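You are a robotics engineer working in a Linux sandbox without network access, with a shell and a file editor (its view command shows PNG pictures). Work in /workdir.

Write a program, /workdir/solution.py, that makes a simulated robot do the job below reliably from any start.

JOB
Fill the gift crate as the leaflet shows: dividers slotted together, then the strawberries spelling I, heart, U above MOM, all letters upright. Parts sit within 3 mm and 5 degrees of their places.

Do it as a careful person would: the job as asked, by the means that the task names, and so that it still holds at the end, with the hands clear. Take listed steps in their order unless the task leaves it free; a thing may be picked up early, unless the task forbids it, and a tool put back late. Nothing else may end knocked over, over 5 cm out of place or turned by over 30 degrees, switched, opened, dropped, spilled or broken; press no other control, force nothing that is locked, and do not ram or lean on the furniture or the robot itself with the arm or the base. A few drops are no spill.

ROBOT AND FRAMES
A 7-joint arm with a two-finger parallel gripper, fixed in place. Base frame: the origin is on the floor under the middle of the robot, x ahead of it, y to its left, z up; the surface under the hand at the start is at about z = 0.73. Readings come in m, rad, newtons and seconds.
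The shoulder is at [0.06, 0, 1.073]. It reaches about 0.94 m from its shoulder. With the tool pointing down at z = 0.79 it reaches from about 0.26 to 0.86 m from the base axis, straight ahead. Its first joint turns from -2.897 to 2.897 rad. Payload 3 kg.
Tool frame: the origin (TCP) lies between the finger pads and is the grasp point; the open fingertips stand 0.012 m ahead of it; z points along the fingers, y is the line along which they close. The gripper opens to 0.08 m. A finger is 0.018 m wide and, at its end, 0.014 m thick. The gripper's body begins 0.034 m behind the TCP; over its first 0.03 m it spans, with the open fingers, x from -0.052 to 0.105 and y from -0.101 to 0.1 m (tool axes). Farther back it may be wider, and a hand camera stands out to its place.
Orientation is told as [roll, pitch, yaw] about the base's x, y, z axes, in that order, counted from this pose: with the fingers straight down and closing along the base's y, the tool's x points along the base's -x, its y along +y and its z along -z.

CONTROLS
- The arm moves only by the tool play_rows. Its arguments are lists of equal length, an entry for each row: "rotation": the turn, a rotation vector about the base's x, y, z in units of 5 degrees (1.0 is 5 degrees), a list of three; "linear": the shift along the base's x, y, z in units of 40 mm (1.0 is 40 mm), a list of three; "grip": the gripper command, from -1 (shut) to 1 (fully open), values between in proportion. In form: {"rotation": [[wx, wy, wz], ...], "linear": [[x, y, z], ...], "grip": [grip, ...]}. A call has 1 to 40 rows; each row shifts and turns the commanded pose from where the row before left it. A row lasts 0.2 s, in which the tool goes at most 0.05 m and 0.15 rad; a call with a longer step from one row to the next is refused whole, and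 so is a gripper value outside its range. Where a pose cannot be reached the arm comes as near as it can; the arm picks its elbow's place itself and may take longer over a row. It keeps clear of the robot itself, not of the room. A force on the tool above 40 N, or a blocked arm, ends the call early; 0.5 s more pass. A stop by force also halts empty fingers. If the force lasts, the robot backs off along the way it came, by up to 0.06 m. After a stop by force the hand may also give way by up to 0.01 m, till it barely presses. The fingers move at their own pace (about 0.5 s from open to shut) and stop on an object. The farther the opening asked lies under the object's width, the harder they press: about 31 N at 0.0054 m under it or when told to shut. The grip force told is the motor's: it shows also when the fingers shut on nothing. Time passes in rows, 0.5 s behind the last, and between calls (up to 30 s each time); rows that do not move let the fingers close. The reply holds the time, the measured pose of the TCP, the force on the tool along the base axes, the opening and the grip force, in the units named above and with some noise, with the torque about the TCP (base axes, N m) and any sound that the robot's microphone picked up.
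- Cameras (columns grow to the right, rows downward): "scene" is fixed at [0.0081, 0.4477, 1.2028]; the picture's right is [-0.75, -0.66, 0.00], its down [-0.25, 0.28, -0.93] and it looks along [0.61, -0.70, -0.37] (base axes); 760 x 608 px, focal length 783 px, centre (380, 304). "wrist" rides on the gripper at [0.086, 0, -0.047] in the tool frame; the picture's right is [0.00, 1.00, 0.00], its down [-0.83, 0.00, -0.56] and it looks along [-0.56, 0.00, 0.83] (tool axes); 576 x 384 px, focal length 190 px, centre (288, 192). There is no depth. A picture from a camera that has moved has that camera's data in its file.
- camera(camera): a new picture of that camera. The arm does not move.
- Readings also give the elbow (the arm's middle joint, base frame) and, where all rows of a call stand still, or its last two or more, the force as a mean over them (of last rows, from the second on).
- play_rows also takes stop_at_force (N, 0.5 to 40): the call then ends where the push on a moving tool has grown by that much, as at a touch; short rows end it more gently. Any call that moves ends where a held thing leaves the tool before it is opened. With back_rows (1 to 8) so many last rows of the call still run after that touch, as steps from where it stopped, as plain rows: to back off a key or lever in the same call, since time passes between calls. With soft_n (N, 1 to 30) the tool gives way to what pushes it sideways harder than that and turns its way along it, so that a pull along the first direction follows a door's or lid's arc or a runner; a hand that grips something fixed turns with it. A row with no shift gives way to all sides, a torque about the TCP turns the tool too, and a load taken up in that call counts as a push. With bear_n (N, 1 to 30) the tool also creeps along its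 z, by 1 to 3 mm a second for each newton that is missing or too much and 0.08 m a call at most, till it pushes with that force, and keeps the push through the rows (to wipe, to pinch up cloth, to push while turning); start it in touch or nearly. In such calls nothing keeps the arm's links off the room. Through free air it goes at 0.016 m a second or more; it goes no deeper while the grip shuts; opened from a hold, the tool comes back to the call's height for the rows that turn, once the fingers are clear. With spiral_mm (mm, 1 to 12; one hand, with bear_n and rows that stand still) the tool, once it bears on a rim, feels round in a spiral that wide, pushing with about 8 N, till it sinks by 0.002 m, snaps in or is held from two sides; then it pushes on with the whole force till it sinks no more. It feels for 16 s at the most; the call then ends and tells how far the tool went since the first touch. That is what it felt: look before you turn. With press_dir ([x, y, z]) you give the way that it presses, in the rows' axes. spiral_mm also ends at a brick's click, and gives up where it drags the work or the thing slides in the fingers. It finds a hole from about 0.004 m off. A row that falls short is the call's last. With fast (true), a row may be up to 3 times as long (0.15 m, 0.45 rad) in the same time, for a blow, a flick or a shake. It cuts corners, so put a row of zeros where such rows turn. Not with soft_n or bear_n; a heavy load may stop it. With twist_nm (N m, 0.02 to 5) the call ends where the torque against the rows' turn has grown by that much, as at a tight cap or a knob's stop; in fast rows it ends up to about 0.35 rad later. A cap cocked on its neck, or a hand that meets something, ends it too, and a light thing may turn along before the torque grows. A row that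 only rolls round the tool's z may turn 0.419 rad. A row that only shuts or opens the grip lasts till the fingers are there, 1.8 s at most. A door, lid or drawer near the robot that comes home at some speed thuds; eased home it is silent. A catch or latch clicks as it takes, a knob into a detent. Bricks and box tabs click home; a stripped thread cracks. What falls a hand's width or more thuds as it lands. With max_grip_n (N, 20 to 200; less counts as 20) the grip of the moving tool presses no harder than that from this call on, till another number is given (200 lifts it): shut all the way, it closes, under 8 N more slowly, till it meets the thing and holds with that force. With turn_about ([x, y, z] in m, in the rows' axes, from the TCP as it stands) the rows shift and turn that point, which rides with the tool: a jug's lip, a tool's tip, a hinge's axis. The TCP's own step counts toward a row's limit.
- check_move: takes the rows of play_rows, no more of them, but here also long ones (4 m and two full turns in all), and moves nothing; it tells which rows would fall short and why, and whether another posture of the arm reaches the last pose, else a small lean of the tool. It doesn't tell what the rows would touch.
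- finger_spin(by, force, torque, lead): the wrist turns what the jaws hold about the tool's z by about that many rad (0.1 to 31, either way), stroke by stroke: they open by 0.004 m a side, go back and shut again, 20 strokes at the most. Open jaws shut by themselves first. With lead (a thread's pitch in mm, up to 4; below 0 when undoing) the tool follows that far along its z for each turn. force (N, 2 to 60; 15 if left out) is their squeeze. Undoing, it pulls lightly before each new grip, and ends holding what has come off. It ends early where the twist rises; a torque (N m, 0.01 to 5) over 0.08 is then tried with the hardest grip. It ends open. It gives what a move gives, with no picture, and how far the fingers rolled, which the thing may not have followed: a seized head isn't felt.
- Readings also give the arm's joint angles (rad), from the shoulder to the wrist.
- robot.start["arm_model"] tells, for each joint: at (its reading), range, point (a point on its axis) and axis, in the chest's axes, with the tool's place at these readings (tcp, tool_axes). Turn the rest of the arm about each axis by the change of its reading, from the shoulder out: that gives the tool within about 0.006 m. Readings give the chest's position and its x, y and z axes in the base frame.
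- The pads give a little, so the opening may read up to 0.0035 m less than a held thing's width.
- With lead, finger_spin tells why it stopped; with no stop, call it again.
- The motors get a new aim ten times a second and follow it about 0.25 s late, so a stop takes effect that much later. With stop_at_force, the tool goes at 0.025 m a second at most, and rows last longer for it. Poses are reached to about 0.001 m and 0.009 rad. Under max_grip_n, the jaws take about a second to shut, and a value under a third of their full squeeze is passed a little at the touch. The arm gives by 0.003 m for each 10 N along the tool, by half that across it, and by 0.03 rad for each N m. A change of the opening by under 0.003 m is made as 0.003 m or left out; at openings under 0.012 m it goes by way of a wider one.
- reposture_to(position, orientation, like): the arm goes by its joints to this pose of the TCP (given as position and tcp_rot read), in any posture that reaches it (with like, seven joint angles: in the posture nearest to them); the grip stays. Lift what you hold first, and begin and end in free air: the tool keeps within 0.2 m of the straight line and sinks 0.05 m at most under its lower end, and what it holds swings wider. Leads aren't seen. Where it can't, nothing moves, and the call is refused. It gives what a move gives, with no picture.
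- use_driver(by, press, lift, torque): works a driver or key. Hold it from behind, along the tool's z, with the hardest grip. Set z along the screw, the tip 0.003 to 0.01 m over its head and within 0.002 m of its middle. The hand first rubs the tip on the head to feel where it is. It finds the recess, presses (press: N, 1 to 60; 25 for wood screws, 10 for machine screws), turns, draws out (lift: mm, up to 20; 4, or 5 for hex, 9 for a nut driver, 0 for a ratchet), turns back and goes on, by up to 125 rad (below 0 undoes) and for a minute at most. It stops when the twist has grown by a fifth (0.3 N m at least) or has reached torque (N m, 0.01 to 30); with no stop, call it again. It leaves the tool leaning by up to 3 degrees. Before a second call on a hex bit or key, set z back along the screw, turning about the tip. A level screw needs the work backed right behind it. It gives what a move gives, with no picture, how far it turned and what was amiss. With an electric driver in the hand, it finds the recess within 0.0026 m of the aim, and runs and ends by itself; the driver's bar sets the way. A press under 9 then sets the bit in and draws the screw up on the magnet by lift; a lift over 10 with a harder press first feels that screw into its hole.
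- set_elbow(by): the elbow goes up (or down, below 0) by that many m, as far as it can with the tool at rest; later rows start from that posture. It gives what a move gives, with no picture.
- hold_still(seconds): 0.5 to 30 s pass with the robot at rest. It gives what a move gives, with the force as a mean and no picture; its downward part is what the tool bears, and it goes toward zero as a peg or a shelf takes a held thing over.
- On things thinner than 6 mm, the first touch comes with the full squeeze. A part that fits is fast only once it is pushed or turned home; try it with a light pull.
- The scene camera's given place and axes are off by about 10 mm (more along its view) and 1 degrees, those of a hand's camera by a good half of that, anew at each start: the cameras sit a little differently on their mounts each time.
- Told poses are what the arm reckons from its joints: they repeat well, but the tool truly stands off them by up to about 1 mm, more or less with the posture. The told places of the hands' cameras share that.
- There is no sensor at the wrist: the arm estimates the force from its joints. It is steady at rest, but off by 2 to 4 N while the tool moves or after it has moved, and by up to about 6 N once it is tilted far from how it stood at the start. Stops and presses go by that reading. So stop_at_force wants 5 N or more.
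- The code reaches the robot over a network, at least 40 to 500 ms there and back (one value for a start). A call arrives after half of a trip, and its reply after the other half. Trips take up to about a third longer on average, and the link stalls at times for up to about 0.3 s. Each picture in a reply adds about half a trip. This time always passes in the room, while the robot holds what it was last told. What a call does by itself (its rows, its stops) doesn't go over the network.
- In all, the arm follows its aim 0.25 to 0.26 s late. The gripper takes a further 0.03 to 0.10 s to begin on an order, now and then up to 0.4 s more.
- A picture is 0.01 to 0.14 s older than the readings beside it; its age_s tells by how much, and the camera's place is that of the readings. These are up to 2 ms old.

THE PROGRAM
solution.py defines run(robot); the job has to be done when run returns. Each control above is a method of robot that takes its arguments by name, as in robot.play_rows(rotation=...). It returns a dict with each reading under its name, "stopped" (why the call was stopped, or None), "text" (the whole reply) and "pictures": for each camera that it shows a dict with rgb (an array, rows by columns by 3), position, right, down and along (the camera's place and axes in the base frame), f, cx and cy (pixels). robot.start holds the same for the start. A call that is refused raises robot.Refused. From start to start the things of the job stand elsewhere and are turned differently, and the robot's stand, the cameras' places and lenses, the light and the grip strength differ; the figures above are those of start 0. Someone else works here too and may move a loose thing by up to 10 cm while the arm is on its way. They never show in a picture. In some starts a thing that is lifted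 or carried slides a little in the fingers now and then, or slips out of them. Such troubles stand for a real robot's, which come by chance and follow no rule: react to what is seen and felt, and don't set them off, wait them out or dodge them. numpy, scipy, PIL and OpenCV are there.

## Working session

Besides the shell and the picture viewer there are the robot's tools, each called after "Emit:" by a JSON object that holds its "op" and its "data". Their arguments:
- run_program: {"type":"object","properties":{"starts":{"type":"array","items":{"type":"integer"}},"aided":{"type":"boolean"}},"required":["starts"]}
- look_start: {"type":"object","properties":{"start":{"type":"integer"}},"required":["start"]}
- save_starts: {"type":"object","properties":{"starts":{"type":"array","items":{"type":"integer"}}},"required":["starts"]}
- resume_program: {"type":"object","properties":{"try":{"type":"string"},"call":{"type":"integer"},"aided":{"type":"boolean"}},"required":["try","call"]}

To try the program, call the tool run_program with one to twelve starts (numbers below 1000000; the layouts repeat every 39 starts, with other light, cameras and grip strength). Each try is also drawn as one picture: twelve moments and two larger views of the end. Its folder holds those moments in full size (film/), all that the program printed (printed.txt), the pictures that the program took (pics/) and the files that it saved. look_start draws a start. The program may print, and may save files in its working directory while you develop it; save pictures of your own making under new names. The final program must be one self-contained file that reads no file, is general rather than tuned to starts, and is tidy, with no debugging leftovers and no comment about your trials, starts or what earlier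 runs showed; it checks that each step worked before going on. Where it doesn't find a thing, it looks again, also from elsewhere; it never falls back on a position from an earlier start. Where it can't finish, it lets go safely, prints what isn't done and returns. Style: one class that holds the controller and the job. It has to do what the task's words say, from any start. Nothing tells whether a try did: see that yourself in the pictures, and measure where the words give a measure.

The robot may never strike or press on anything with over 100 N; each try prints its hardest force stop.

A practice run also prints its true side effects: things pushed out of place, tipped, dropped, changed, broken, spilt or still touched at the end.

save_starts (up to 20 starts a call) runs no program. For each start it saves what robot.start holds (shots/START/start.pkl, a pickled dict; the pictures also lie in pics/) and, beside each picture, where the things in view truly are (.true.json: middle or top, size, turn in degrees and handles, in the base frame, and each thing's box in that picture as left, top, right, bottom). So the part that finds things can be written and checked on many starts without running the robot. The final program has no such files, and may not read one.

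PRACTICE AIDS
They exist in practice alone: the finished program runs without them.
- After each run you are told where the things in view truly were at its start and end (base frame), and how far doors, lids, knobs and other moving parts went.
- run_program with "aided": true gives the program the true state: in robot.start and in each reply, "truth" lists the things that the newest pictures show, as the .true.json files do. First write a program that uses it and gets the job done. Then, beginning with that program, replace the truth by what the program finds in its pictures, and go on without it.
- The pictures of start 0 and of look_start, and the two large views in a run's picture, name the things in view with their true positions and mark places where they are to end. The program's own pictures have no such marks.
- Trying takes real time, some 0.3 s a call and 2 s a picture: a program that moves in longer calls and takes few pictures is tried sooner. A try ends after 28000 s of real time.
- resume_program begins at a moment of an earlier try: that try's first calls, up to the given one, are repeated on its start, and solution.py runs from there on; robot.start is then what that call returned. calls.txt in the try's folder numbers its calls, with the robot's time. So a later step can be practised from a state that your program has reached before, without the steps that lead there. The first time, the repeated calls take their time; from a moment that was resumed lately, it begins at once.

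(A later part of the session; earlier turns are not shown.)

Emit:
{"op": "run_program", "data": {"starts": [1001,1002,1003,1004,1005,1006,1007,1008,1009,1010], "aided": true}}

```text
start 1001: the program ran to its end; ended at 645 s after 316 calls; force stops 0; side effects: none; picture: runs/044_start1001/film.png
truly, at the start (base frame, m): gift crate middle [0.449, 0.406, 0.745], turned 26.0 degrees; long divider middle [0.365, 0.641, 0.75], turned -45.0 degrees; short divider middle [0.308, 0.584, 0.75], turned -45.0 degrees; short divider middle [0.337, 0.612, 0.75], turned -45.0 degrees; white letter strawberry middle [0.716, 0.2, 0.753], turned -31.0 degrees; red heart strawberry middle [0.617, 0.298, 0.753], turned -65.0 degrees; pink letter strawberry middle [0.673, 0.355, 0.752], turned -37.0 degrees; brown letter strawberry middle [0.723, 0.306, 0.753], turned -57.0 degrees; beige letter strawberry middle [0.786, 0.247, 0.753], turned 115.0 degrees; brown letter strawberry middle [0.579, 0.222, 0.749], turned 139.0 degrees; baking tray middle [0.694, 0.276, 0.735], turned -45.0 degrees
truly, at the end (base frame, m): gift crate middle [0.448, 0.411, 0.745], turned 26.0 degrees; long divider middle [0.448, 0.41, 0.748], turned -154.0 degrees; short divider middle [0.423, 0.398, 0.748], turned -64.0 degrees; short divider middle [0.473, 0.423, 0.748], turned -64.0 degrees; white letter strawberry middle [0.383, 0.418, 0.755], turned 26.0 degrees; red heart strawberry middle [0.432, 0.442, 0.755], turned 27.0 degrees; pink letter strawberry middle [0.483, 0.466, 0.754], turned 26.0 degrees; brown letter strawberry middle [0.513, 0.406, 0.755], turned 25.0 degrees; beige letter strawberry middle [0.463, 0.382, 0.755], turned 26.0 degrees;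 brown letter strawberry middle [0.414, 0.357, 0.755], turned 26.0 degrees; divider rack middle [0.336, 0.612, 0.738], turned -45.0 degrees; crate leaflet middle [0.708, 0.582, 0.863], turned -41.0 degrees; baking tray middle [0.694, 0.276, 0.735], turned -45.0 degrees
short divider: it slipped out of the fingers
berry heart: it slipped out of the fingers
berry M: it slipped out of the fingers
The crate is filled.
ERR -0,-1,0/0 -1,0,0/0 -0,0,0/0 1,-0,0/0 -1,-0,0/1 -0,-1,0/0 2,-1,0/0 1,0,0/0 0,0,0/-1
calls 316 pics 91 cpu 37

start 1002: the program ran to its end; ended at 520 s after 292 calls; force stops 0; side effects: none; picture: runs/044_start1002/film.png
truly, at the start (base frame, m): gift crate middle [0.634, -0.021, 0.745], turned 62.0 degrees; long divider middle [0.664, 0.206, 0.75], turned -91.0 degrees; short divider middle [0.584, 0.208, 0.75], turned -91.0 degrees; short divider middle [0.624, 0.207, 0.75], turned -91.0 degrees; white letter strawberry middle [0.512, -0.242, 0.749], turned -147.0 degrees; red heart strawberry middle [0.608, -0.234, 0.753], turned -108.0 degrees; pink letter strawberry middle [0.688, -0.231, 0.752], turned -80.0 degrees; brown letter strawberry middle [0.691, -0.301, 0.753], turned -100.0 degrees; beige letter strawberry middle [0.712, -0.373, 0.753], turned -62.0 degrees; brown letter strawberry middle [0.611, -0.304, 0.753], turned -83.0 degrees; baking tray middle [0.649, -0.302, 0.735], turned -88.0 degrees
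truly, at the end (base frame, m): gift crate middle [0.633, -0.02, 0.745], turned 62.0 degrees; long divider middle [0.633, -0.02, 0.748], turned -118.0 degrees; short divider middle [0.621, -0.045, 0.748], turned 152.0 degrees; short divider middle [0.646, 0.005, 0.748], turned 152.0 degrees; white letter strawberry middle [0.69, 0.014, 0.755], turned -118.0 degrees; red heart strawberry middle [0.664, -0.037, 0.755], turned -117.0 degrees; pink letter strawberry middle [0.638, -0.085, 0.754], turned -117.0 degrees; brown letter strawberry middle [0.578, -0.054, 0.755], turned -117.0 degrees; beige letter strawberry middle [0.605, -0.005, 0.755], turned -117.0 degrees; brown letter strawberry middle [0.631, 0.045, 0.755], turned -117.0 degrees; crate leaflet middle [0.912, 0.006, 0.863], turned -95.0 degrees; divider rack middle [0.623, 0.207, 0.738], turned -92.0 degrees; baking tray middle [0.649, -0.302, 0.735], turned -88.0 degrees
berry I: it slipped out of the fingers
berry heart: it slipped out of the fingers
berry U: it slipped out of the fingers
berry U: it is no longer where it was
berry M: it slipped out of the fingers
The crate is filled.
ERR 0,0,0/0 -0,0,0/0 1,0,0/0 -1,-1,0/0 0,0,0/1 -1,-0,0/1 -0,1,0/1 -0,1,0/1 -0,0,0/1
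calls 292 pics 87 cpu 36

start 1003: the program ran to its end; ended at 583 s after 303 calls; force stops 0; side effects: none; picture: runs/044_start1003/film.png
truly, at the start (base frame, m): gift crate middle [0.553, -0.078, 0.745], turned 74.0 degrees; long divider middle [0.668, 0.214, 0.75], turned -87.0 degrees; short divider middle [0.588, 0.209, 0.75], turned -87.0 degrees; short divider middle [0.628, 0.211, 0.75], turned -87.0 degrees; white letter strawberry middle [0.513, -0.293, 0.749], turned 173.0 degrees; red heart strawberry middle [0.614, -0.279, 0.753], turned -110.0 degrees; pink letter strawberry middle [0.694, -0.278, 0.752], turned -82.0 degrees; brown letter strawberry middle [0.694, -0.348, 0.753], turned -102.0 degrees; beige letter strawberry middle [0.695, -0.417, 0.753], turned -68.0 degrees; brown letter strawberry middle [0.623, -0.404, 0.753], turned 171.0 degrees
truly, at the end (base frame, m): gift crate middle [0.552, -0.075, 0.745], turned 74.0 degrees; long divider middle [0.552, -0.075, 0.748], turned -106.0 degrees; short divider middle [0.56, -0.048, 0.748], turned 164.0 degrees; short divider middle [0.544, -0.102, 0.748], turned 164.0 degrees; white letter strawberry middle [0.602, -0.031, 0.755], turned -105.0 degrees; red heart strawberry middle [0.586, -0.085, 0.755], turned -105.0 degrees; pink letter strawberry middle [0.57, -0.139, 0.754], turned -105.0 degrees; brown letter strawberry middle [0.536, -0.013, 0.755], turned -106.0 degrees; beige letter strawberry middle [0.521, -0.066, 0.755], turned -105.0 degrees; brown letter strawberry middle [0.506, -0.12, 0.755], turned -106.0 degrees; baking tray middle [0.653, -0.348, 0.735], turned -90.0 degrees; divider rack middle [0.628, 0.211, 0.738], turned -87.0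 degrees; crate leaflet middle [0.891, -0.018, 0.863], turned -91.0 degrees
berry I: it slipped out of the fingers
berry heart: it slipped out of the fingers
berry heart: it is no longer where it was
The crate is filled.
ERR -0,0,0/0 0,0,0/0 -0,-0,0/0 -0,1,0/1 0,0,0/1 1,-0,0/1 1,1,0/0 -0,1,0/1 -0,1,0/0
calls 303 pics 90 cpu 36

start 1004: the program ran to its end; ended at 928 s after 415 calls; force stops 0; side effects: none; picture: runs/044_start1004/film.png
truly, at the start (base frame, m): gift crate middle [0.532, 0.474, 0.745], turned 141.0 degrees; long divider middle [0.398, 0.691, 0.75], turned -22.0 degrees; short divider middle [0.369, 0.617, 0.75], turned -22.0 degrees; short divider middle [0.383, 0.654, 0.75], turned -22.0 degrees; white letter strawberry middle [0.77, 0.228, 0.753], turned -136.0 degrees; red heart strawberry middle [0.688, 0.298, 0.753], turned -65.0 degrees; pink letter strawberry middle [0.731, 0.371, 0.752], turned 35.0 degrees; brown letter strawberry middle [0.794, 0.306, 0.753], turned -57.0 degrees; beige letter strawberry middle [0.843, 0.257, 0.753], turned -23.0 degrees; brown letter strawberry middle [0.684, 0.193, 0.75], turned 133.0 degrees
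truly, at the end (base frame, m): gift crate middle [0.53, 0.475, 0.745], turned 141.0 degrees; long divider middle [0.531, 0.474, 0.748], turned -39.0 degrees; short divider middle [0.509, 0.492, 0.748], turned -129.0 degrees; short divider middle [0.553, 0.457, 0.748], turned -129.0 degrees; white letter strawberry middle [0.508, 0.536, 0.755], turned -39.0 degrees; red heart strawberry middle [0.553, 0.502, 0.755], turned -38.0 degrees; pink letter strawberry middle [0.596, 0.468, 0.754], turned -40.0 degrees; brown letter strawberry middle [0.466, 0.484, 0.755], turned -38.0 degrees; beige letter strawberry middle [0.511, 0.45, 0.755], turned -39.0 degrees; brown letter strawberry middle [0.553, 0.415, 0.755], turned -39.0 degrees; crate leaflet middle [0.718, 0.641, 0.863], turned -42.0 degrees; divider rack middle [0.384, 0.654, 0.738], turned -22.0 degrees; baking tray middle [0.764, 0.277, 0.735], turned -45.0 degrees
short divider: it slipped out of the fingers
short divider: it slipped out of the fingers
berry U: it slipped out of the fingers
berry M: it slipped out of the fingers
The crate is filled.
ERR 1,-0,0/0 -0,-1,0/0 0,-1,0/0t1 1,-1,0/0 1,0,0/1 -0,1,0/-1 1,-0,0/1 1,2,0/0 -0,1,0/0
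calls 415 pics 118 cpu 55

start 1005: the program ran to its end; ended at 511 s after 253 calls; force stops 0; side effects: none; picture: runs/044_start1005/film.png
truly, at the start (base frame, m): gift crate middle [0.703, -0.12, 0.745], turned -99.0 degrees; long divider middle [0.768, 0.095, 0.75], turned -89.0 degrees; short divider middle [0.688, 0.094, 0.75], turned -89.0 degrees; short divider middle [0.728, 0.094, 0.75], turned -89.0 degrees; white letter strawberry middle [0.617, -0.404, 0.749], turned 166.0 degrees; red heart strawberry middle [0.704, -0.312, 0.753], turned -109.0 degrees; pink letter strawberry middle [0.785, -0.31, 0.752], turned -81.0 degrees; brown letter strawberry middle [0.785, -0.38, 0.753], turned -101.0 degrees; beige letter strawberry middle [0.786, -0.45, 0.753], turned -67.0 degrees; brown letter strawberry middle [0.706, -0.381, 0.753], turned -84.0 degrees
truly, at the end (base frame, m): gift crate middle [0.7, -0.122, 0.745], turned -100.0 degrees; long divider middle [0.701, -0.122, 0.748], turned -100.0 degrees; short divider middle [0.706, -0.094, 0.748], turned 170.0 degrees; short divider middle [0.696, -0.15, 0.748], turned 170.0 degrees; white letter strawberry middle [0.745, -0.073, 0.755], turned -99.0 degrees; red heart strawberry middle [0.736, -0.129, 0.755], turned -99.0 degrees; pink letter strawberry middle [0.726, -0.183, 0.754], turned -99.0 degrees; brown letter strawberry middle [0.659, -0.172, 0.755], turned -99.0 degrees; beige letter strawberry middle [0.668, -0.116, 0.755], turned -99.0 degrees; brown letter strawberry middle [0.677, -0.061, 0.755], turned -99.0 degrees; divider rack middle [0.727, 0.094, 0.738], turned -89.0 degrees; baking tray middle [0.744, -0.38, 0.735], turned -89.0 degrees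; crate leaflet middle [1.03, -0.111, 0.863], turned -91.0 degrees
berry heart: it slipped out of the fingers
berry M: it is no longer where it was
The crate is filled.
ERR -0,1,0/0 1,1,0/0 1,-0,0/0 -0,1,0/1 1,2,0/1 -0,1,0/1 -0,-0,0/1 -0,0,0/1 0,1,0/1
calls 253 pics 78 cpu 28

start 1006: the program ran to its end; ended at 4362 s after 1897 calls; force stops 0; side effects: none; picture: runs/044_start1006/film.png
truly, at the start (base frame, m): gift crate middle [0.609, -0.077, 0.745], turned -74.0 degrees; long divider middle [0.666, 0.167, 0.75], turned -85.0 degrees; short divider middle [0.586, 0.16, 0.75], turned -85.0 degrees; short divider middle [0.626, 0.164, 0.75], turned -85.0 degrees; white letter strawberry middle [0.514, -0.371, 0.749], turned -132.0 degrees; red heart strawberry middle [0.606, -0.461, 0.753], turned 69.0 degrees; pink letter strawberry middle [0.686, -0.303, 0.752], turned 6.0 degrees; brown letter strawberry middle [0.684, -0.385, 0.753], turned -100.0 degrees; beige letter strawberry middle [0.686, -0.455, 0.753], turned -66.0 degrees; brown letter strawberry middle [0.604, -0.322, 0.753], turned -23.0 degrees; baking tray middle [0.642, -0.387, 0.735], turned -88.0 degrees
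truly, at the end (base frame, m): gift crate middle [0.612, -0.064, 0.745], turned -77.0 degrees; long divider middle [0.612, -0.065, 0.748], turned -77.0 degrees; short divider middle [0.606, -0.038, 0.748], turned -167.0 degrees; short divider middle [0.618, -0.092, 0.748], turned -167.0 degrees; white letter strawberry middle [0.634, -0.003, 0.755], turned -78.0 degrees; red heart strawberry middle [0.647, -0.057, 0.755], turned -77.0 degrees; pink letter strawberry middle [0.659, -0.112, 0.754], turned -77.0 degrees; brown letter strawberry middle [0.567, -0.017, 0.755], turned -77.0 degrees; beige letter strawberry middle [0.452, -0.111, 0.749], turned -78.0 degrees; brown letter strawberry middle [0.577, -0.081, 0.751], turned 129.0 degrees; divider rack middle [0.624, 0.164, 0.738], turned -85.0 degrees; crate leaflet middle [0.902, -0.105, 0.863], turned -84.0 degrees; baking tray middle [0.642, -0.387, 0.735], turned -88.0 degrees
berry U: it is no longer where it was
berry M: it slipped out of the fingers
berry M: it slipped out of the fingers
berry M: a move was stopped: out of reach
berry O: it met something over its cell
berry O: it met something over its cell
berry O: it met something over its cell
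berry O: it met something over its cell
berry O: it met something over its cell
berry O: it met something over its cell
berry O: it met something over its cell
berry O: it met something over its cell
berry O: it met something over its cell
berry O: it met something over its cell
berry O: it met something over its cell
berry M: it was not found
berry M: a move was stopped: out of reach
berry M: it was not found
berry M: a move was stopped: out of reach
berry M: it was not found
berry M: a move was stopped: out of reach
berry M: a move was stopped: out of reach
berry M: it was not found
berry M: a move was stopped: out of reach
berry M: it was not found
berry M: a move was stopped: out of reach
berry M: a move was stopped: out of reach
berry M: a move was stopped: out of reach
berry M: a move was stopped: out of reach
berry M: it found no way there; nothing moved
berry M: a move was stopped: out of reach
berry M: it was not found
berry M: a move was stopped: out of reach
berry M: it was not found
berry M: a move was stopped: out of reach
berry M: a move was stopped: out of reach
berry M: it was not found
Not in place: berry O, berry M.
ERR 1,-0,0/0 0,-1,0/0 -0,-1,0/0 2,0,0/-1 1,1,0/0 1,-0,0/0 0,-0,0/0 10,-133,-6/-1 -47,-5,-14/-154t120
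calls 1896 pics 823 cpu 1203

start 1007: the program ran to its end; ended at 731 s after 344 calls; force stops 0; side effects: none; picture: runs/044_start1007/film.png
truly, at the start (base frame, m): gift crate middle [0.566, -0.077, 0.745], turned 78.0 degrees; long divider middle [0.661, 0.145, 0.75], turned -90.0 degrees; short divider middle [0.581, 0.145, 0.75], turned -90.0 degrees; short divider middle [0.621, 0.145, 0.75], turned -90.0 degrees; white letter strawberry middle [0.589, -0.4, 0.753], turned 124.0 degrees; red heart strawberry middle [0.514, -0.252, 0.749], turned -152.0 degrees; pink letter strawberry middle [0.719, -0.271, 0.752], turned -105.0 degrees; brown letter strawberry middle [0.691, -0.362, 0.753], turned -104.0 degrees; beige letter strawberry middle [0.688, -0.431, 0.753], turned -70.0 degrees; brown letter strawberry middle [0.617, -0.282, 0.753], turned -127.0 degrees; baking tray middle [0.65, -0.36, 0.735], turned -92.0 degrees
truly, at the end (base frame, m): gift crate middle [0.571, -0.079, 0.745], turned 78.0 degrees; long divider middle [0.571, -0.079, 0.748], turned -102.0 degrees; short divider middle [0.577, -0.052, 0.748], turned 168.0 degrees; short divider middle [0.565, -0.106, 0.748], turned 168.0 degrees; white letter strawberry middle [0.617, -0.031, 0.755], turned -101.0 degrees; red heart strawberry middle [0.605, -0.086, 0.755], turned -102.0 degrees; pink letter strawberry middle [0.595, -0.14, 0.754], turned -101.0 degrees; brown letter strawberry middle [0.528, -0.127, 0.755], turned -101.0 degrees; beige letter strawberry middle [0.54, -0.072, 0.755], turned -101.0 degrees; brown letter strawberry middle [0.551, -0.017, 0.755], turned -102.0 degrees; divider rack middle [0.622, 0.145, 0.738], turned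 -90.0 degrees; crate leaflet middle [0.884, -0.101, 0.863], turned -95.0 degrees; baking tray middle [0.65, -0.36, 0.735], turned -92.0 degrees
long divider: it slipped out of the fingers
berry I: it slipped out of the fingers
berry M: it slipped out of the fingers
berry M: it slipped out of the fingers
The crate is filled.
ERR 0,0,0/0 0,-0,0/0 -0,0,0/0 -1,0,0/1 -0,-0,0/0 -1,1,0/1 -0,1,0/0 -0,1,0/1 -0,1,0/1
calls 344 pics 98 cpu 38

start 1008: the program ran to its end; ended at 2001 s after 855 calls; force stops 0; side effects: none; picture: runs/044_start1008/film.png
truly, at the start (base frame, m): gift crate middle [0.599, 0.338, 0.745], turned -50.0 degrees; long divider middle [0.462, 0.549, 0.75], turned -41.0 degrees; short divider middle [0.41, 0.488, 0.75], turned -41.0 degrees; short divider middle [0.436, 0.519, 0.75], turned -41.0 degrees; white letter strawberry middle [0.833, 0.112, 0.753], turned -27.0 degrees; red heart strawberry middle [0.717, 0.223, 0.753], turned 71.0 degrees; pink letter strawberry middle [0.78, 0.264, 0.752], turned -33.0 degrees; brown letter strawberry middle [0.833, 0.218, 0.753], turned -53.0 degrees; beige letter strawberry middle [0.885, 0.172, 0.753], turned -19.0 degrees; brown letter strawberry middle [0.714, 0.089, 0.749], turned 112.0 degrees; divider rack middle [0.436, 0.519, 0.738], turned -41.0 degrees
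truly, at the end (base frame, m): gift crate middle [0.578, 0.274, 0.745], turned -51.0 degrees; long divider middle [0.433, 0.141, 0.742], turned -25.0 degrees; short divider middle [0.408, 0.153, 0.742], turned -113.0 degrees; short divider middle [0.459, 0.129, 0.742], turned -115.0 degrees; white letter strawberry middle [0.57, 0.34, 0.755], turned -50.0 degrees; red heart strawberry middle [0.437, 0.172, 0.746], turned 140.0 degrees; pink letter strawberry middle [0.64, 0.253, 0.754], turned -50.0 degrees; brown letter strawberry middle [0.588, 0.21, 0.755], turned -50.0 degrees; beige letter strawberry middle [0.553, 0.253, 0.755], turned -50.0 degrees; brown letter strawberry middle [0.516, 0.296, 0.755], turned -50.0 degrees; baking tray middle [0.806, 0.187, 0.735], turned -41.0 degrees; divider rack middle [0.436, 0.519, 0.738], turned -41.0 degrees; crate leaflet middle [0.83, 0.505, 0.863], turned -47.0 degrees
long divider: the views of the crate don't agree
short divider: it slipped out of the fingers
berry heart: it slipped out of the fingers
berry heart: it slipped out of the fingers
berry heart: the fingers missed it
berry heart: the fingers met something on their way down
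berry heart: it slipped out of the fingers
berry heart: the fingers missed it
berry heart: it slipped out of the fingers
berry heart: it is no longer where it was
berry heart: it is no longer where it was
berry heart: it is no longer where it was
berry heart: it is no longer where it was
berry heart: it is no longer where it was
berry heart: it is no longer where it was
berry heart: it is no longer where it was
berry heart: the fingers met something on their way down
berry heart: it is no longer where it was
berry heart: it is no longer where it was
berry heart: it is no longer where it was
berry heart: it is no longer where it was
berry heart: it is no longer where it was
berry U: it slipped out of the fingers
berry M: it slipped out of the fingers
Not in place: berry heart.
ERR 12,-196,-6/26t4 -184,-66,-6/26t3 -184,-10,-6/26t3 -0,0,0/1 -9,-209,-20/-169t116 -1,-0,0/1 -0,-1,0/1 1,0,0/1 0,0,0/1
calls 855 pics 325 cpu 525

start 1009: the program ran to its end; ended at 696 s after 352 calls; force stops 0; side effects: none; picture: runs/044_start1009/film.png
truly, at the start (base frame, m): gift crate middle [0.487, 0.515, 0.745], turned -47.0 degrees; long divider middle [0.349, 0.733, 0.75], turned -45.0 degrees; short divider middle [0.292, 0.676, 0.75], turned -45.0 degrees; short divider middle [0.32, 0.704, 0.75], turned -45.0 degrees; white letter strawberry middle [0.716, 0.271, 0.753], turned -31.0 degrees; red heart strawberry middle [0.535, 0.336, 0.749], turned -167.0 degrees; pink letter strawberry middle [0.673, 0.426, 0.752], turned -37.0 degrees; brown letter strawberry middle [0.723, 0.376, 0.753], turned -57.0 degrees; beige letter strawberry middle [0.772, 0.327, 0.753], turned -23.0 degrees; brown letter strawberry middle [0.666, 0.32, 0.753],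 turned -40.0 degrees; baking tray middle [0.694, 0.347, 0.735], turned -45.0 degrees; divider rack middle [0.32, 0.704, 0.738], turned -45.0 degrees
truly, at the end (base frame, m): gift crate middle [0.485, 0.516, 0.745], turned -47.0 degrees; long divider middle [0.485, 0.516, 0.748], turned -47.0 degrees; short divider middle [0.504, 0.495, 0.748], turned -137.0 degrees; short divider middle [0.466, 0.537, 0.748], turned -137.0 degrees; white letter strawberry middle [0.472, 0.581, 0.755], turned -47.0 degrees; red heart strawberry middle [0.51, 0.54, 0.755], turned -48.0 degrees; pink letter strawberry middle [0.548, 0.498, 0.754], turned -47.0 degrees; brown letter strawberry middle [0.499, 0.452, 0.755], turned -49.0 degrees; beige letter strawberry middle [0.461, 0.494, 0.755], turned -47.0 degrees; brown letter strawberry middle [0.422, 0.535, 0.755], turned -48.0 degrees; crate leaflet middle [0.685, 0.728, 0.863], turned -43.0 degrees; divider rack middle [0.32, 0.704, 0.738], turned -45.0 degrees; baking tray middle [0.694, 0.347, 0.735], turned -45.0 degrees
berry U: it slipped out of the fingers
berry O: it slipped out of the fingers
berry M: it slipped out of the fingers
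berry M: the fingers met something on their way down
The crate is filled.
ERR 0,0,0/0 0,0,0/0 -0,-0,0/0 -0,-0,0/0 -1,-0,0/-1 0,-1,0/0 -1,-0,0/-1 -0,0,0/0 0,-0,0/-2
calls 352 pics 102 cpu 50

start 1010: the program ran to its end; ended at 495 s after 286 calls; force stops 0; side effects: none; picture: runs/044_start1010/film.png
truly, at the start (base frame, m): gift crate middle [0.517, 0.517, 0.745], turned -36.0 degrees; long divider middle [0.365, 0.711, 0.75], turned -45.0 degrees; short divider middle [0.308, 0.655, 0.75], turned -45.0 degrees; short divider middle [0.337, 0.683, 0.75], turned -45.0 degrees; white letter strawberry middle [0.721, 0.279, 0.753], turned -29.0 degrees; red heart strawberry middle [0.594, 0.271, 0.749], turned -98.0 degrees; pink letter strawberry middle [0.672, 0.433, 0.752], turned -35.0 degrees; brown letter strawberry middle [0.724, 0.385, 0.753], turned -55.0 degrees; beige letter strawberry middle [0.775, 0.338, 0.753], turned -21.0 degrees; brown letter strawberry middle [0.67, 0.327, 0.753], turned -38.0 degrees
truly, at the end (base frame, m): gift crate middle [0.514, 0.518, 0.745], turned -35.0 degrees; long divider middle [0.514, 0.518, 0.748], turned -35.0 degrees; short divider middle [0.537, 0.502, 0.748], turned -125.0 degrees; short divider middle [0.491, 0.534, 0.748], turned -125.0 degrees; white letter strawberry middle [0.488, 0.579, 0.755], turned -35.0 degrees; red heart strawberry middle [0.535, 0.547, 0.755], turned -34.0 degrees; pink letter strawberry middle [0.58, 0.514, 0.754], turned -34.0 degrees; brown letter strawberry middle [0.541, 0.459, 0.755], turned -34.0 degrees; beige letter strawberry middle [0.495, 0.492, 0.755], turned -34.0 degrees; brown letter strawberry middle [0.45, 0.524, 0.755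], turned -34.0 degrees; crate leaflet middle [0.701, 0.697, 0.863], turned -51.0 degrees; divider rack middle [0.336, 0.683, 0.738], turned -45.0 degrees; baking tray middle [0.696, 0.355, 0.735], turned -43.0 degrees
short divider: it slipped out of the fingers
berry heart: it slipped out of the fingers
berry M: it slipped out of the fingers
berry O: it slipped out of the fingers
berry M: it slipped out of the fingers
The crate is filled.
ERR 0,0,0/0 -0,0,0/0 0,-0,0/0 -0,0,0/0 1,1,0/1 0,-0,0/1 0,1,0/1 -1,1,0/1 -0,0,0/1
calls 286 pics 85 cpu 33
```

```bash
cd /workdir && ./tr.sh 044_start1006 0 2000 | sed -n '/fill(6)/,$p' | head -64 | cut -c1-175
```

```text
155/50 fill(6)
155/50 is_seated False off 295.9mm 51.0deg rel [292.8, -44.7, -1.3, 51.0]
155/50 plan_grip across c0 o50 <605 -317 761 y66 t0>
155/50 enclose(M<602 -324 734 y-23 t0> q0.87, <565 -30 735 y-74 t0>)
155/50 plan_grip across c0 o50 <605 -317 761 y66 t0>
157/51 see_part M<602 -324 735 y-23 t0> q0.83 TRUTH d[-1.8, -2.1, 1.3] tilt0 dyaw-0
157/51 plan_grip across c0 o50 <605 -317 762 y66 t0>
160/51 = -0.0002
160/51 grip(M<602 -324 735 y-23 t0> q0.87, across c0 o50 <605 -317 762 y66 t0>)
162/51 set_berry(6)
163/51 #163 t315 play_rows rows 14 -> [572.0, -29.4, 808.2] y15 w79 gf0 F[0.0, 0.0, -1.0] DEV DROP the held thing left the tool
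164/51 !! aim_at: ('it slipped out of the fingers')
164/51 !! set_berry: ('it slipped out of the fingers')
164/51 search_for(M, [0.565, -0.031, 0.798])
170/54 see_berries (M<682 -389 733> q0.74, O<685 -457 730> q0.88)
170/54 = M<577 -79 760 y-63 t100> q0.55 TRUTH d[-0.5, -0.4, 0.5] tilt100 dyaw-13
176/57 = M<577 -79 760 y-62 t101> q0.47 TRUTH d[-0.1, 0.0, 0.6] tilt100 dyaw-10
182/60 see_berries (M<681 -385 734> q0.88, O<686 -458 731> q0.88)
188/63 = M<583 -90 771 y64 t172> q0.42 TRUTH d[-4.4, 3.2, -3.8] tilt100 dyaw-59
194/66 see_berries (M<681 -387 733> q0.73, O<686 -458 731> q0.88)
194/66 = M<577 -78 766 y-65 t113> q0.55 TRUTH d[-1.7, 0.9, 2.5] tilt100 dyaw-34
200/69 = M<577 -78 764 y-61 t110> q0.48 TRUTH d[-0.7, 1.3, 1.6] tilt100 dyaw-27
206/72 see_berries (O<690 -460 731> q0.86, M<685 -388 732> q0.85)
212/75 = M<575 -86 763 y-15 t119> q0.47 TRUTH d[-0.2, -0.6, -1.4] tilt100 dyaw-59
218/78 see_berries (O<691 -465 730> q0.87, M<685 -391 733> q0.77)
224/81 = M<576 -79 760 y-65 t103> q0.56 TRUTH d[-0.7, -0.0, -0.3] tilt100 dyaw-9
224/81 is_seated False off 64.9mm 103.8deg rel [50.0, -2.0, 25.1, 8.9]
224/81 plan_grip pinch c53 o55 <596 -96 767 y158 t18>
224/81 enclose(M<576 -79 760 y-65 t103> q0.56, <565 -30 735 y-74 t0>)
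224/81 plan_grip pinch c53 o55 <596 -96 767 y158 t18>
226/82 see_part M<576 -79 760 y-65 t103> q0.56 TRUTH d[-0.7, -0.0, -0.3] tilt100 dyaw-9
226/82 plan_grip pinch c53 o55 <596 -96 767 y158 t18>
229/82 = -0.0003
229/82 grip(M<576 -79 760 y-65 t103> q0.56, pinch c53 o55 <596 -96 767 y158 t18>)
232/82 !! take: ('it slipped out of the fingers')
233/82 search_for(M, [0.588, -0.092, 0.768])
239/85 see_berries (O<686 -463 730> q0.84, M<682 -390 733> q0.72)
239/85 = M<566 -74 770 y-53 t140> q0.54 TRUTH d[-0.7, -0.8, 0.7] tilt103 dyaw-45
245/88 = M<567 -68 764 y-86 t119> q0.47 TRUTH d[-0.5, -0.4, -0.0] tilt103 dyaw-25
251/91 see_berries (O<686 -459 731> q0.87, M<681 -386 734> q0.83)
257/94 = M<588 -88 786 y-34 t130> q0.16 TRUTH d[-0.9, -13.3, 19.7] tilt103 dyaw-84
263/97 see_berries (M<682 -389 733> q0.71, O<686 -459 731> q0.87)
263/97 = M<564 -67 762 y-75 t108> q0.60 TRUTH d[-0.6, -0.2, 0.9] tilt103 dyaw-12
269/100 = M<568 -67 762 y-86 t113> q0.52 TRUTH d[-0.0, -1.1, 0.1] tilt103 dyaw-24
275/103 see_berries (O<689 -460 731> q0.84, M<684 -387 732> q0.81)
281/106 = M<561 -70 769 y-164 t106> q0.39 TRUTH d[-3.8, -3.1, 8.2] tilt103 dyaw41
287/109 see_berries (O<690 -465 730> q0.84, M<684 -391 732> q0.78)
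293/112 = M<565 -67 760 y-73 t104> q0.50 TRUTH d[0.2, -0.7, 0.1] tilt103 dyaw-10
299/115 see_berries (O<686 -456 731> q0.85, M<681 -385 734> q0.79, M<689 -304 731> q0.34)
300/115 #300 t632 play_rows rows 8 -> [567.2, -434.2, 881.0] y-121 w80 gf0 F[3.0, -1.0, -2.0] REACH
300/115 !! look_around: ('a move was stopped: out of reach')
300/115 unfold()
302/115 is_seated False off 385.5mm 24.8deg rel [384.1, 32.6, -1.5, -24.8]
302/115 plan_grip across c0 o50 <689 -387 761 y-12 t0>
302/115 enclose(M<681 -385 734 y-102 t0> q0.79, <566 -17 735 y-77 t0>)
302/115 plan_grip across c0 o50 <689 -387 761 y-12 t0>
304/116 see_part M<681 -385 734 y-99 t1> q0.85 TRUTH d[-2.0, -0.6, 0.8] tilt0 dyaw0
304/116 plan_grip across c0 o50 <689 -386 761 y-9 t0>
307/116 = 0.0001
307/116 grip(M<681 -385 734 y-99 t1> q0.79, across c0 o50 <689 -386 761 y-9 t0>)
309/116 set_berry(6)
311/117 see_held M<567 -17 779 y-79 t0> q0.67 inhand [-0.4, -7.1, -27.6, 1.0, -0.2, -1.3] TRUTH d[-1.4, -0.7, 0.2] tilt2 dyaw-0
313/117 = 0.0005
321/120 = M<565 -17 735 y-76 t0> q0.80 TRUTH d[-0.5, -0.4, -0.5] tilt0 dyaw0
```

```bash
cd /workdir && ./tr.sh 044_start1008 0 2000 | sed -n '/fill(4)/,$p' | grep -v "plan_grip\|!! take\|^[0-9/]* grip(" | head -84 | cut -c1-175
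```

```text
165/53 fill(4)
165/53 is_seated False off 135.9mm 118.4deg rel [135.3, 16.4, -2.7, 118.4]
165/53 enclose(heart<718 223 732 y70 t1> q0.96, <615 312 735 y-47 t0>)
167/54 see_part heart<718 222 734 y70 t1> q0.81 TRUTH d[0.9, 0.1, 1.0] tilt0 dyaw-1
170/54 = 0.0004
172/54 set_berry(4)
173/54 #173 t325 play_rows rows 17 -> [622.2, 317.9, 809.0] y42 w79 gf0 F[1.0, -1.0, 0.0] DEV DROP the held thing left the tool
174/54 !! aim_at: ('it slipped out of the fingers')
174/54 !! set_berry: ('it slipped out of the fingers')
174/54 search_for(heart, [0.616, 0.312, 0.799])
180/57 see_berries (U<783 264 730> q0.94, O<890 169 730> q0.88, M<835 216 732> q0.85, M<715 89 730> q0.83)
180/57 = heart<607 299 761 y-91 t115> q0.62 TRUTH d[-0.4, 0.1, 1.2] tilt116 dyaw7
186/60 = heart<606 299 761 y-97 t119> q0.60 TRUTH d[-0.2, 0.3, 0.3] tilt116 dyaw6
186/60 is_seated False off 10.7mm 125.2deg rel [3.5, -15.1, 25.9, -49.4]
186/60 enclose(heart<606 299 761 y-97 t119> q0.60, <615 312 735 y-47 t0>)
188/61 see_part heart<606 299 761 y-97 t119> q0.60 TRUTH d[-0.2, 0.3, 0.3] tilt116 dyaw6
191/61 = -0.0002
193/61 park(4)
195/61 = -0.0003
203/64 search_for(heart, [0.501, 0.151, 0.768])
209/67 see_berries (O<894 172 730> q0.94, M<837 218 731> q0.91, U<787 267 730> q0.84, M<713 89 731> q0.83)
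215/70 = heart<585 277 759 y-100 t109> q0.56 TRUTH d[-0.8, 0.9, -0.5] tilt108 dyaw20
215/70 is_seated False off 8.6mm 117.0deg rel [4.8, -18.1, 24.4, -49.7]
215/70 enclose(heart<585 277 759 y-100 t109> q0.56, <596 292 735 y-51 t0>)
217/71 see_part heart<585 277 759 y-100 t109> q0.56 TRUTH d[-0.8, 0.9, -0.5] tilt108 dyaw20
220/71 = -0.0001
222/71 #222 t462 play_rows rows 4 -> [590.0, 293.4, 784.0] y-79 w34 gf0 F[-0.0, -1.0, -0.0] stopped in row 3: the held thing left the tool; the commande
224/71 search_for(heart, [0.588, 0.292, 0.763])
230/74 see_berries (U<785 264 730> q0.93, O<891 169 730> q0.88, M<836 216 732> q0.84, M<715 89 730> q0.77)
230/74 = heart<590 276 761 y-111 t114> q0.61 TRUTH d[-0.4, 0.4, 0.5] tilt113 dyaw5
236/77 = heart<589 276 762 y-121 t117> q0.58 TRUTH d[-0.5, -0.0, 0.4] tilt113 dyaw10
236/77 is_seated False off 5.9mm 129.7deg rel [2.6, -16.1, 26.7, -69.2]
236/77 enclose(heart<589 276 762 y-121 t117> q0.58, <600 288 735 y-52 t0>)
238/78 see_part heart<589 276 762 y-121 t117> q0.58 TRUTH d[-0.5, -0.0, 0.4] tilt113 dyaw10
241/78 = 0.0001
243/78 !! grip: ('the fingers missed it')
250/81 = heart<591 280 760 y-118 t111> q0.54 TRUTH d[0.1, 0.5, -0.3] tilt107 dyaw11
250/81 is_seated False off 5.2mm 124.1deg rel [1.5, -12.0, 25.4, -66.4]
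250/81 drag(heart<591 280 760 y-118 t111> q0.54)
254/82 = 0.0104
262/85 = heart<592 277 760 y-107 t106> q0.53 TRUTH d[-0.6, 0.1, 0.7] tilt106 dyaw9
262/85 is_seated False off 5.1mm 115.7deg rel [3.3, -13.3, 24.4, -55.6]
262/85 enclose(heart<592 277 760 y-107 t106> q0.53, <601 287 735 y-52 t0>)
264/86 see_part heart<592 277 760 y-107 t106> q0.53 TRUTH d[-0.6, 0.1, 0.7] tilt106 dyaw9
267/86 = 0.0026
267/86 !! enclose: ('the fingers met something on their way down')
274/89 = heart<592 277 761 y-112 t110> q0.58 TRUTH d[-0.5, 0.1, 0.3] tilt106 dyaw15
274/89 is_seated False off 5.3mm 120.8deg rel [2.2, -13.2, 25.7, -60.0]
274/89 enclose(heart<592 277 761 y-112 t110> q0.58, <601 287 735 y-52 t0>)
276/90 see_part heart<592 277 761 y-112 t110> q0.58 TRUTH d[-0.5, 0.1, 0.3] tilt106 dyaw15
279/90 = 0.0005
283/90 search_for(heart, [0.599, 0.291, 0.767])
289/93 see_berries (U<784 264 730> q0.93, O<891 170 730> q0.91, M<835 217 733> q0.83, M<715 89 730> q0.78)
289/93 = heart<592 280 761 y-112 t114> q0.64 TRUTH d[-0.4, 1.1, 0.9] tilt111 dyaw7
295/96 = heart<591 280 761 y-122 t115> q0.55 TRUTH d[-0.4, 0.5, 0.6] tilt111 dyaw13
295/96 is_seated False off 4.9mm 128.7deg rel [2.2, -12.6, 26.3, -71.1]
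295/96 enclose(heart<591 280 761 y-122 t115> q0.55, <599 290 735 y-51 t0>)
297/97 see_part heart<591 280 761 y-122 t115> q0.55 TRUTH d[-0.4, 0.5, 0.6] tilt111 dyaw13
300/97 = -0.0003
302/97 !! grip: ('the fingers missed it')
309/100 = heart<594 272 762 y-105 t120> q0.63 TRUTH d[-0.1, -0.7, 1.3] tilt116 dyaw9
309/100 is_seated False off 6.5mm 127.1deg rel [10.1, -15.1, 27.1, -54.2]
309/100 enclose(heart<594 272 762 y-105 t120> q0.63, <599 290 735 y-51 t0>)
311/101 see_part heart<594 272 762 y-105 t120> q0.63 TRUTH d[-0.1, -0.7, 1.3] tilt116 dyaw9
314/101 = -0.0001
316/101 park(4)
319/101 !! feel: ('it slipped out of the fingers')
319/101 !! park: ('it slipped out of the fingers')
320/101 search_for(heart, [0.455, 0.166, 0.768])
326/104 see_berries (M<838 218 731> q0.91, U<786 266 730> q0.89, M<715 89 732> q0.89, O<891 170 730> q0.91)
326/104 = heart<446 156 756 y-57 t116> q0.69 TRUTH d[-0.1, -0.5, 1.0] tilt113 dyaw-4
332/107 is_seated False off 209.1mm 119.9deg rel [7.2, -211.4, 21.8, -17.1]
332/107 enclose(heart<445 156 757 y-67 t119> q0.57, <604 296 735 y-50 t0>)
334/108 see_part(view, heart<445 156 757 y-67 t119> q0.57)
334/108 !! enclose: ('it is no longer where it was')
340/111 search_for(heart, [0.439, 0.169, 0.749])
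346/114 see_berries (M<713 89 731> q0.90, M<838 219 731> q0.90, U<786 266 730> q0.89, O<891 170 730> q0.91)
358/120 see_berries (M<714 88 731> q0.94, M<832 217 733> q0.91, U<780 264 732> q0.91, O<886 171 731> q0.90)
364/123 see_berries (U<783 264 731> q0.92, O<891 169 730> q0.91, M<717 88 729> q0.82, M<835 216 732> q0.73)
364/123 = heart<457 166 770 y105 t136> q0.33 TRUTH d[12.5, 5.3, 9.7] tilt113 dyaw1
370/126 is_seated False off 208.6mm 121.2deg rel [7.1, -210.5, 22.1, -17.4]
370/126 enclose(heart<446 156 757 y-67 t120> q0.57, <604 295 735 y-50 t0>)
372/127 see_part(view, heart<446 156 757 y-67 t120> q0.57)
372/127 !! enclose: ('it is no longer where it was')
```

```bash
cd /workdir && ls && cat build.sh && wc -l src/*.py
```

```text
__pycache__
base.py
bm0.pkl
bm0.py
bm1.pkl
bm1.py
brows.pkl
build.sh
cal0.py
cal5.pkl
cs.npy
cs.py
cs2.py
dbg.py
dev.py
e1.py
e2.py
e3.py
e4.py
e5.py
e6.py
ed.py
exp
exp.sh
held.py
lay.py
lf.py
lg.py
lint.py
lk.npy
lk.py
lk2.py
meas.py
mkres.py
mont.py
mounts.pkl
nud.py
old
pics
res_017.pkl
res_018.pkl
runs
shots
show.py
solution.py
src
start0
survey.npy
t1.py
t10.py
t11.py
t12.py
t13.py
t14.py
t15.py
t16.py
t17.py
t18.py
t2.py
t20.py
t21.py
t22.py
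t23.py
t24.py
t25.py
t26.py
t27.py
t3.py
t4.py
t5.py
t6.py
t7.py
t8.py
t9.py
tr.sh
v
vis.py
#!/bin/bash
cd /workdir; cat src/[a-z]_*.py > solution.py; [ "$1" = final ] || cat dbg.py >> solution.py; [ "$1" = drop ] && echo "_DROP=($2,$3)" >> solution.py; python -m py_compile solution.py && wc -l solution.py
  123 src/a_geo.py
  206 src/b_shapes.py
  409 src/c_vision.py
  231 src/c_wide.py
  247 src/d_plan.py
  741 src/e_job.py
 1957 total
```

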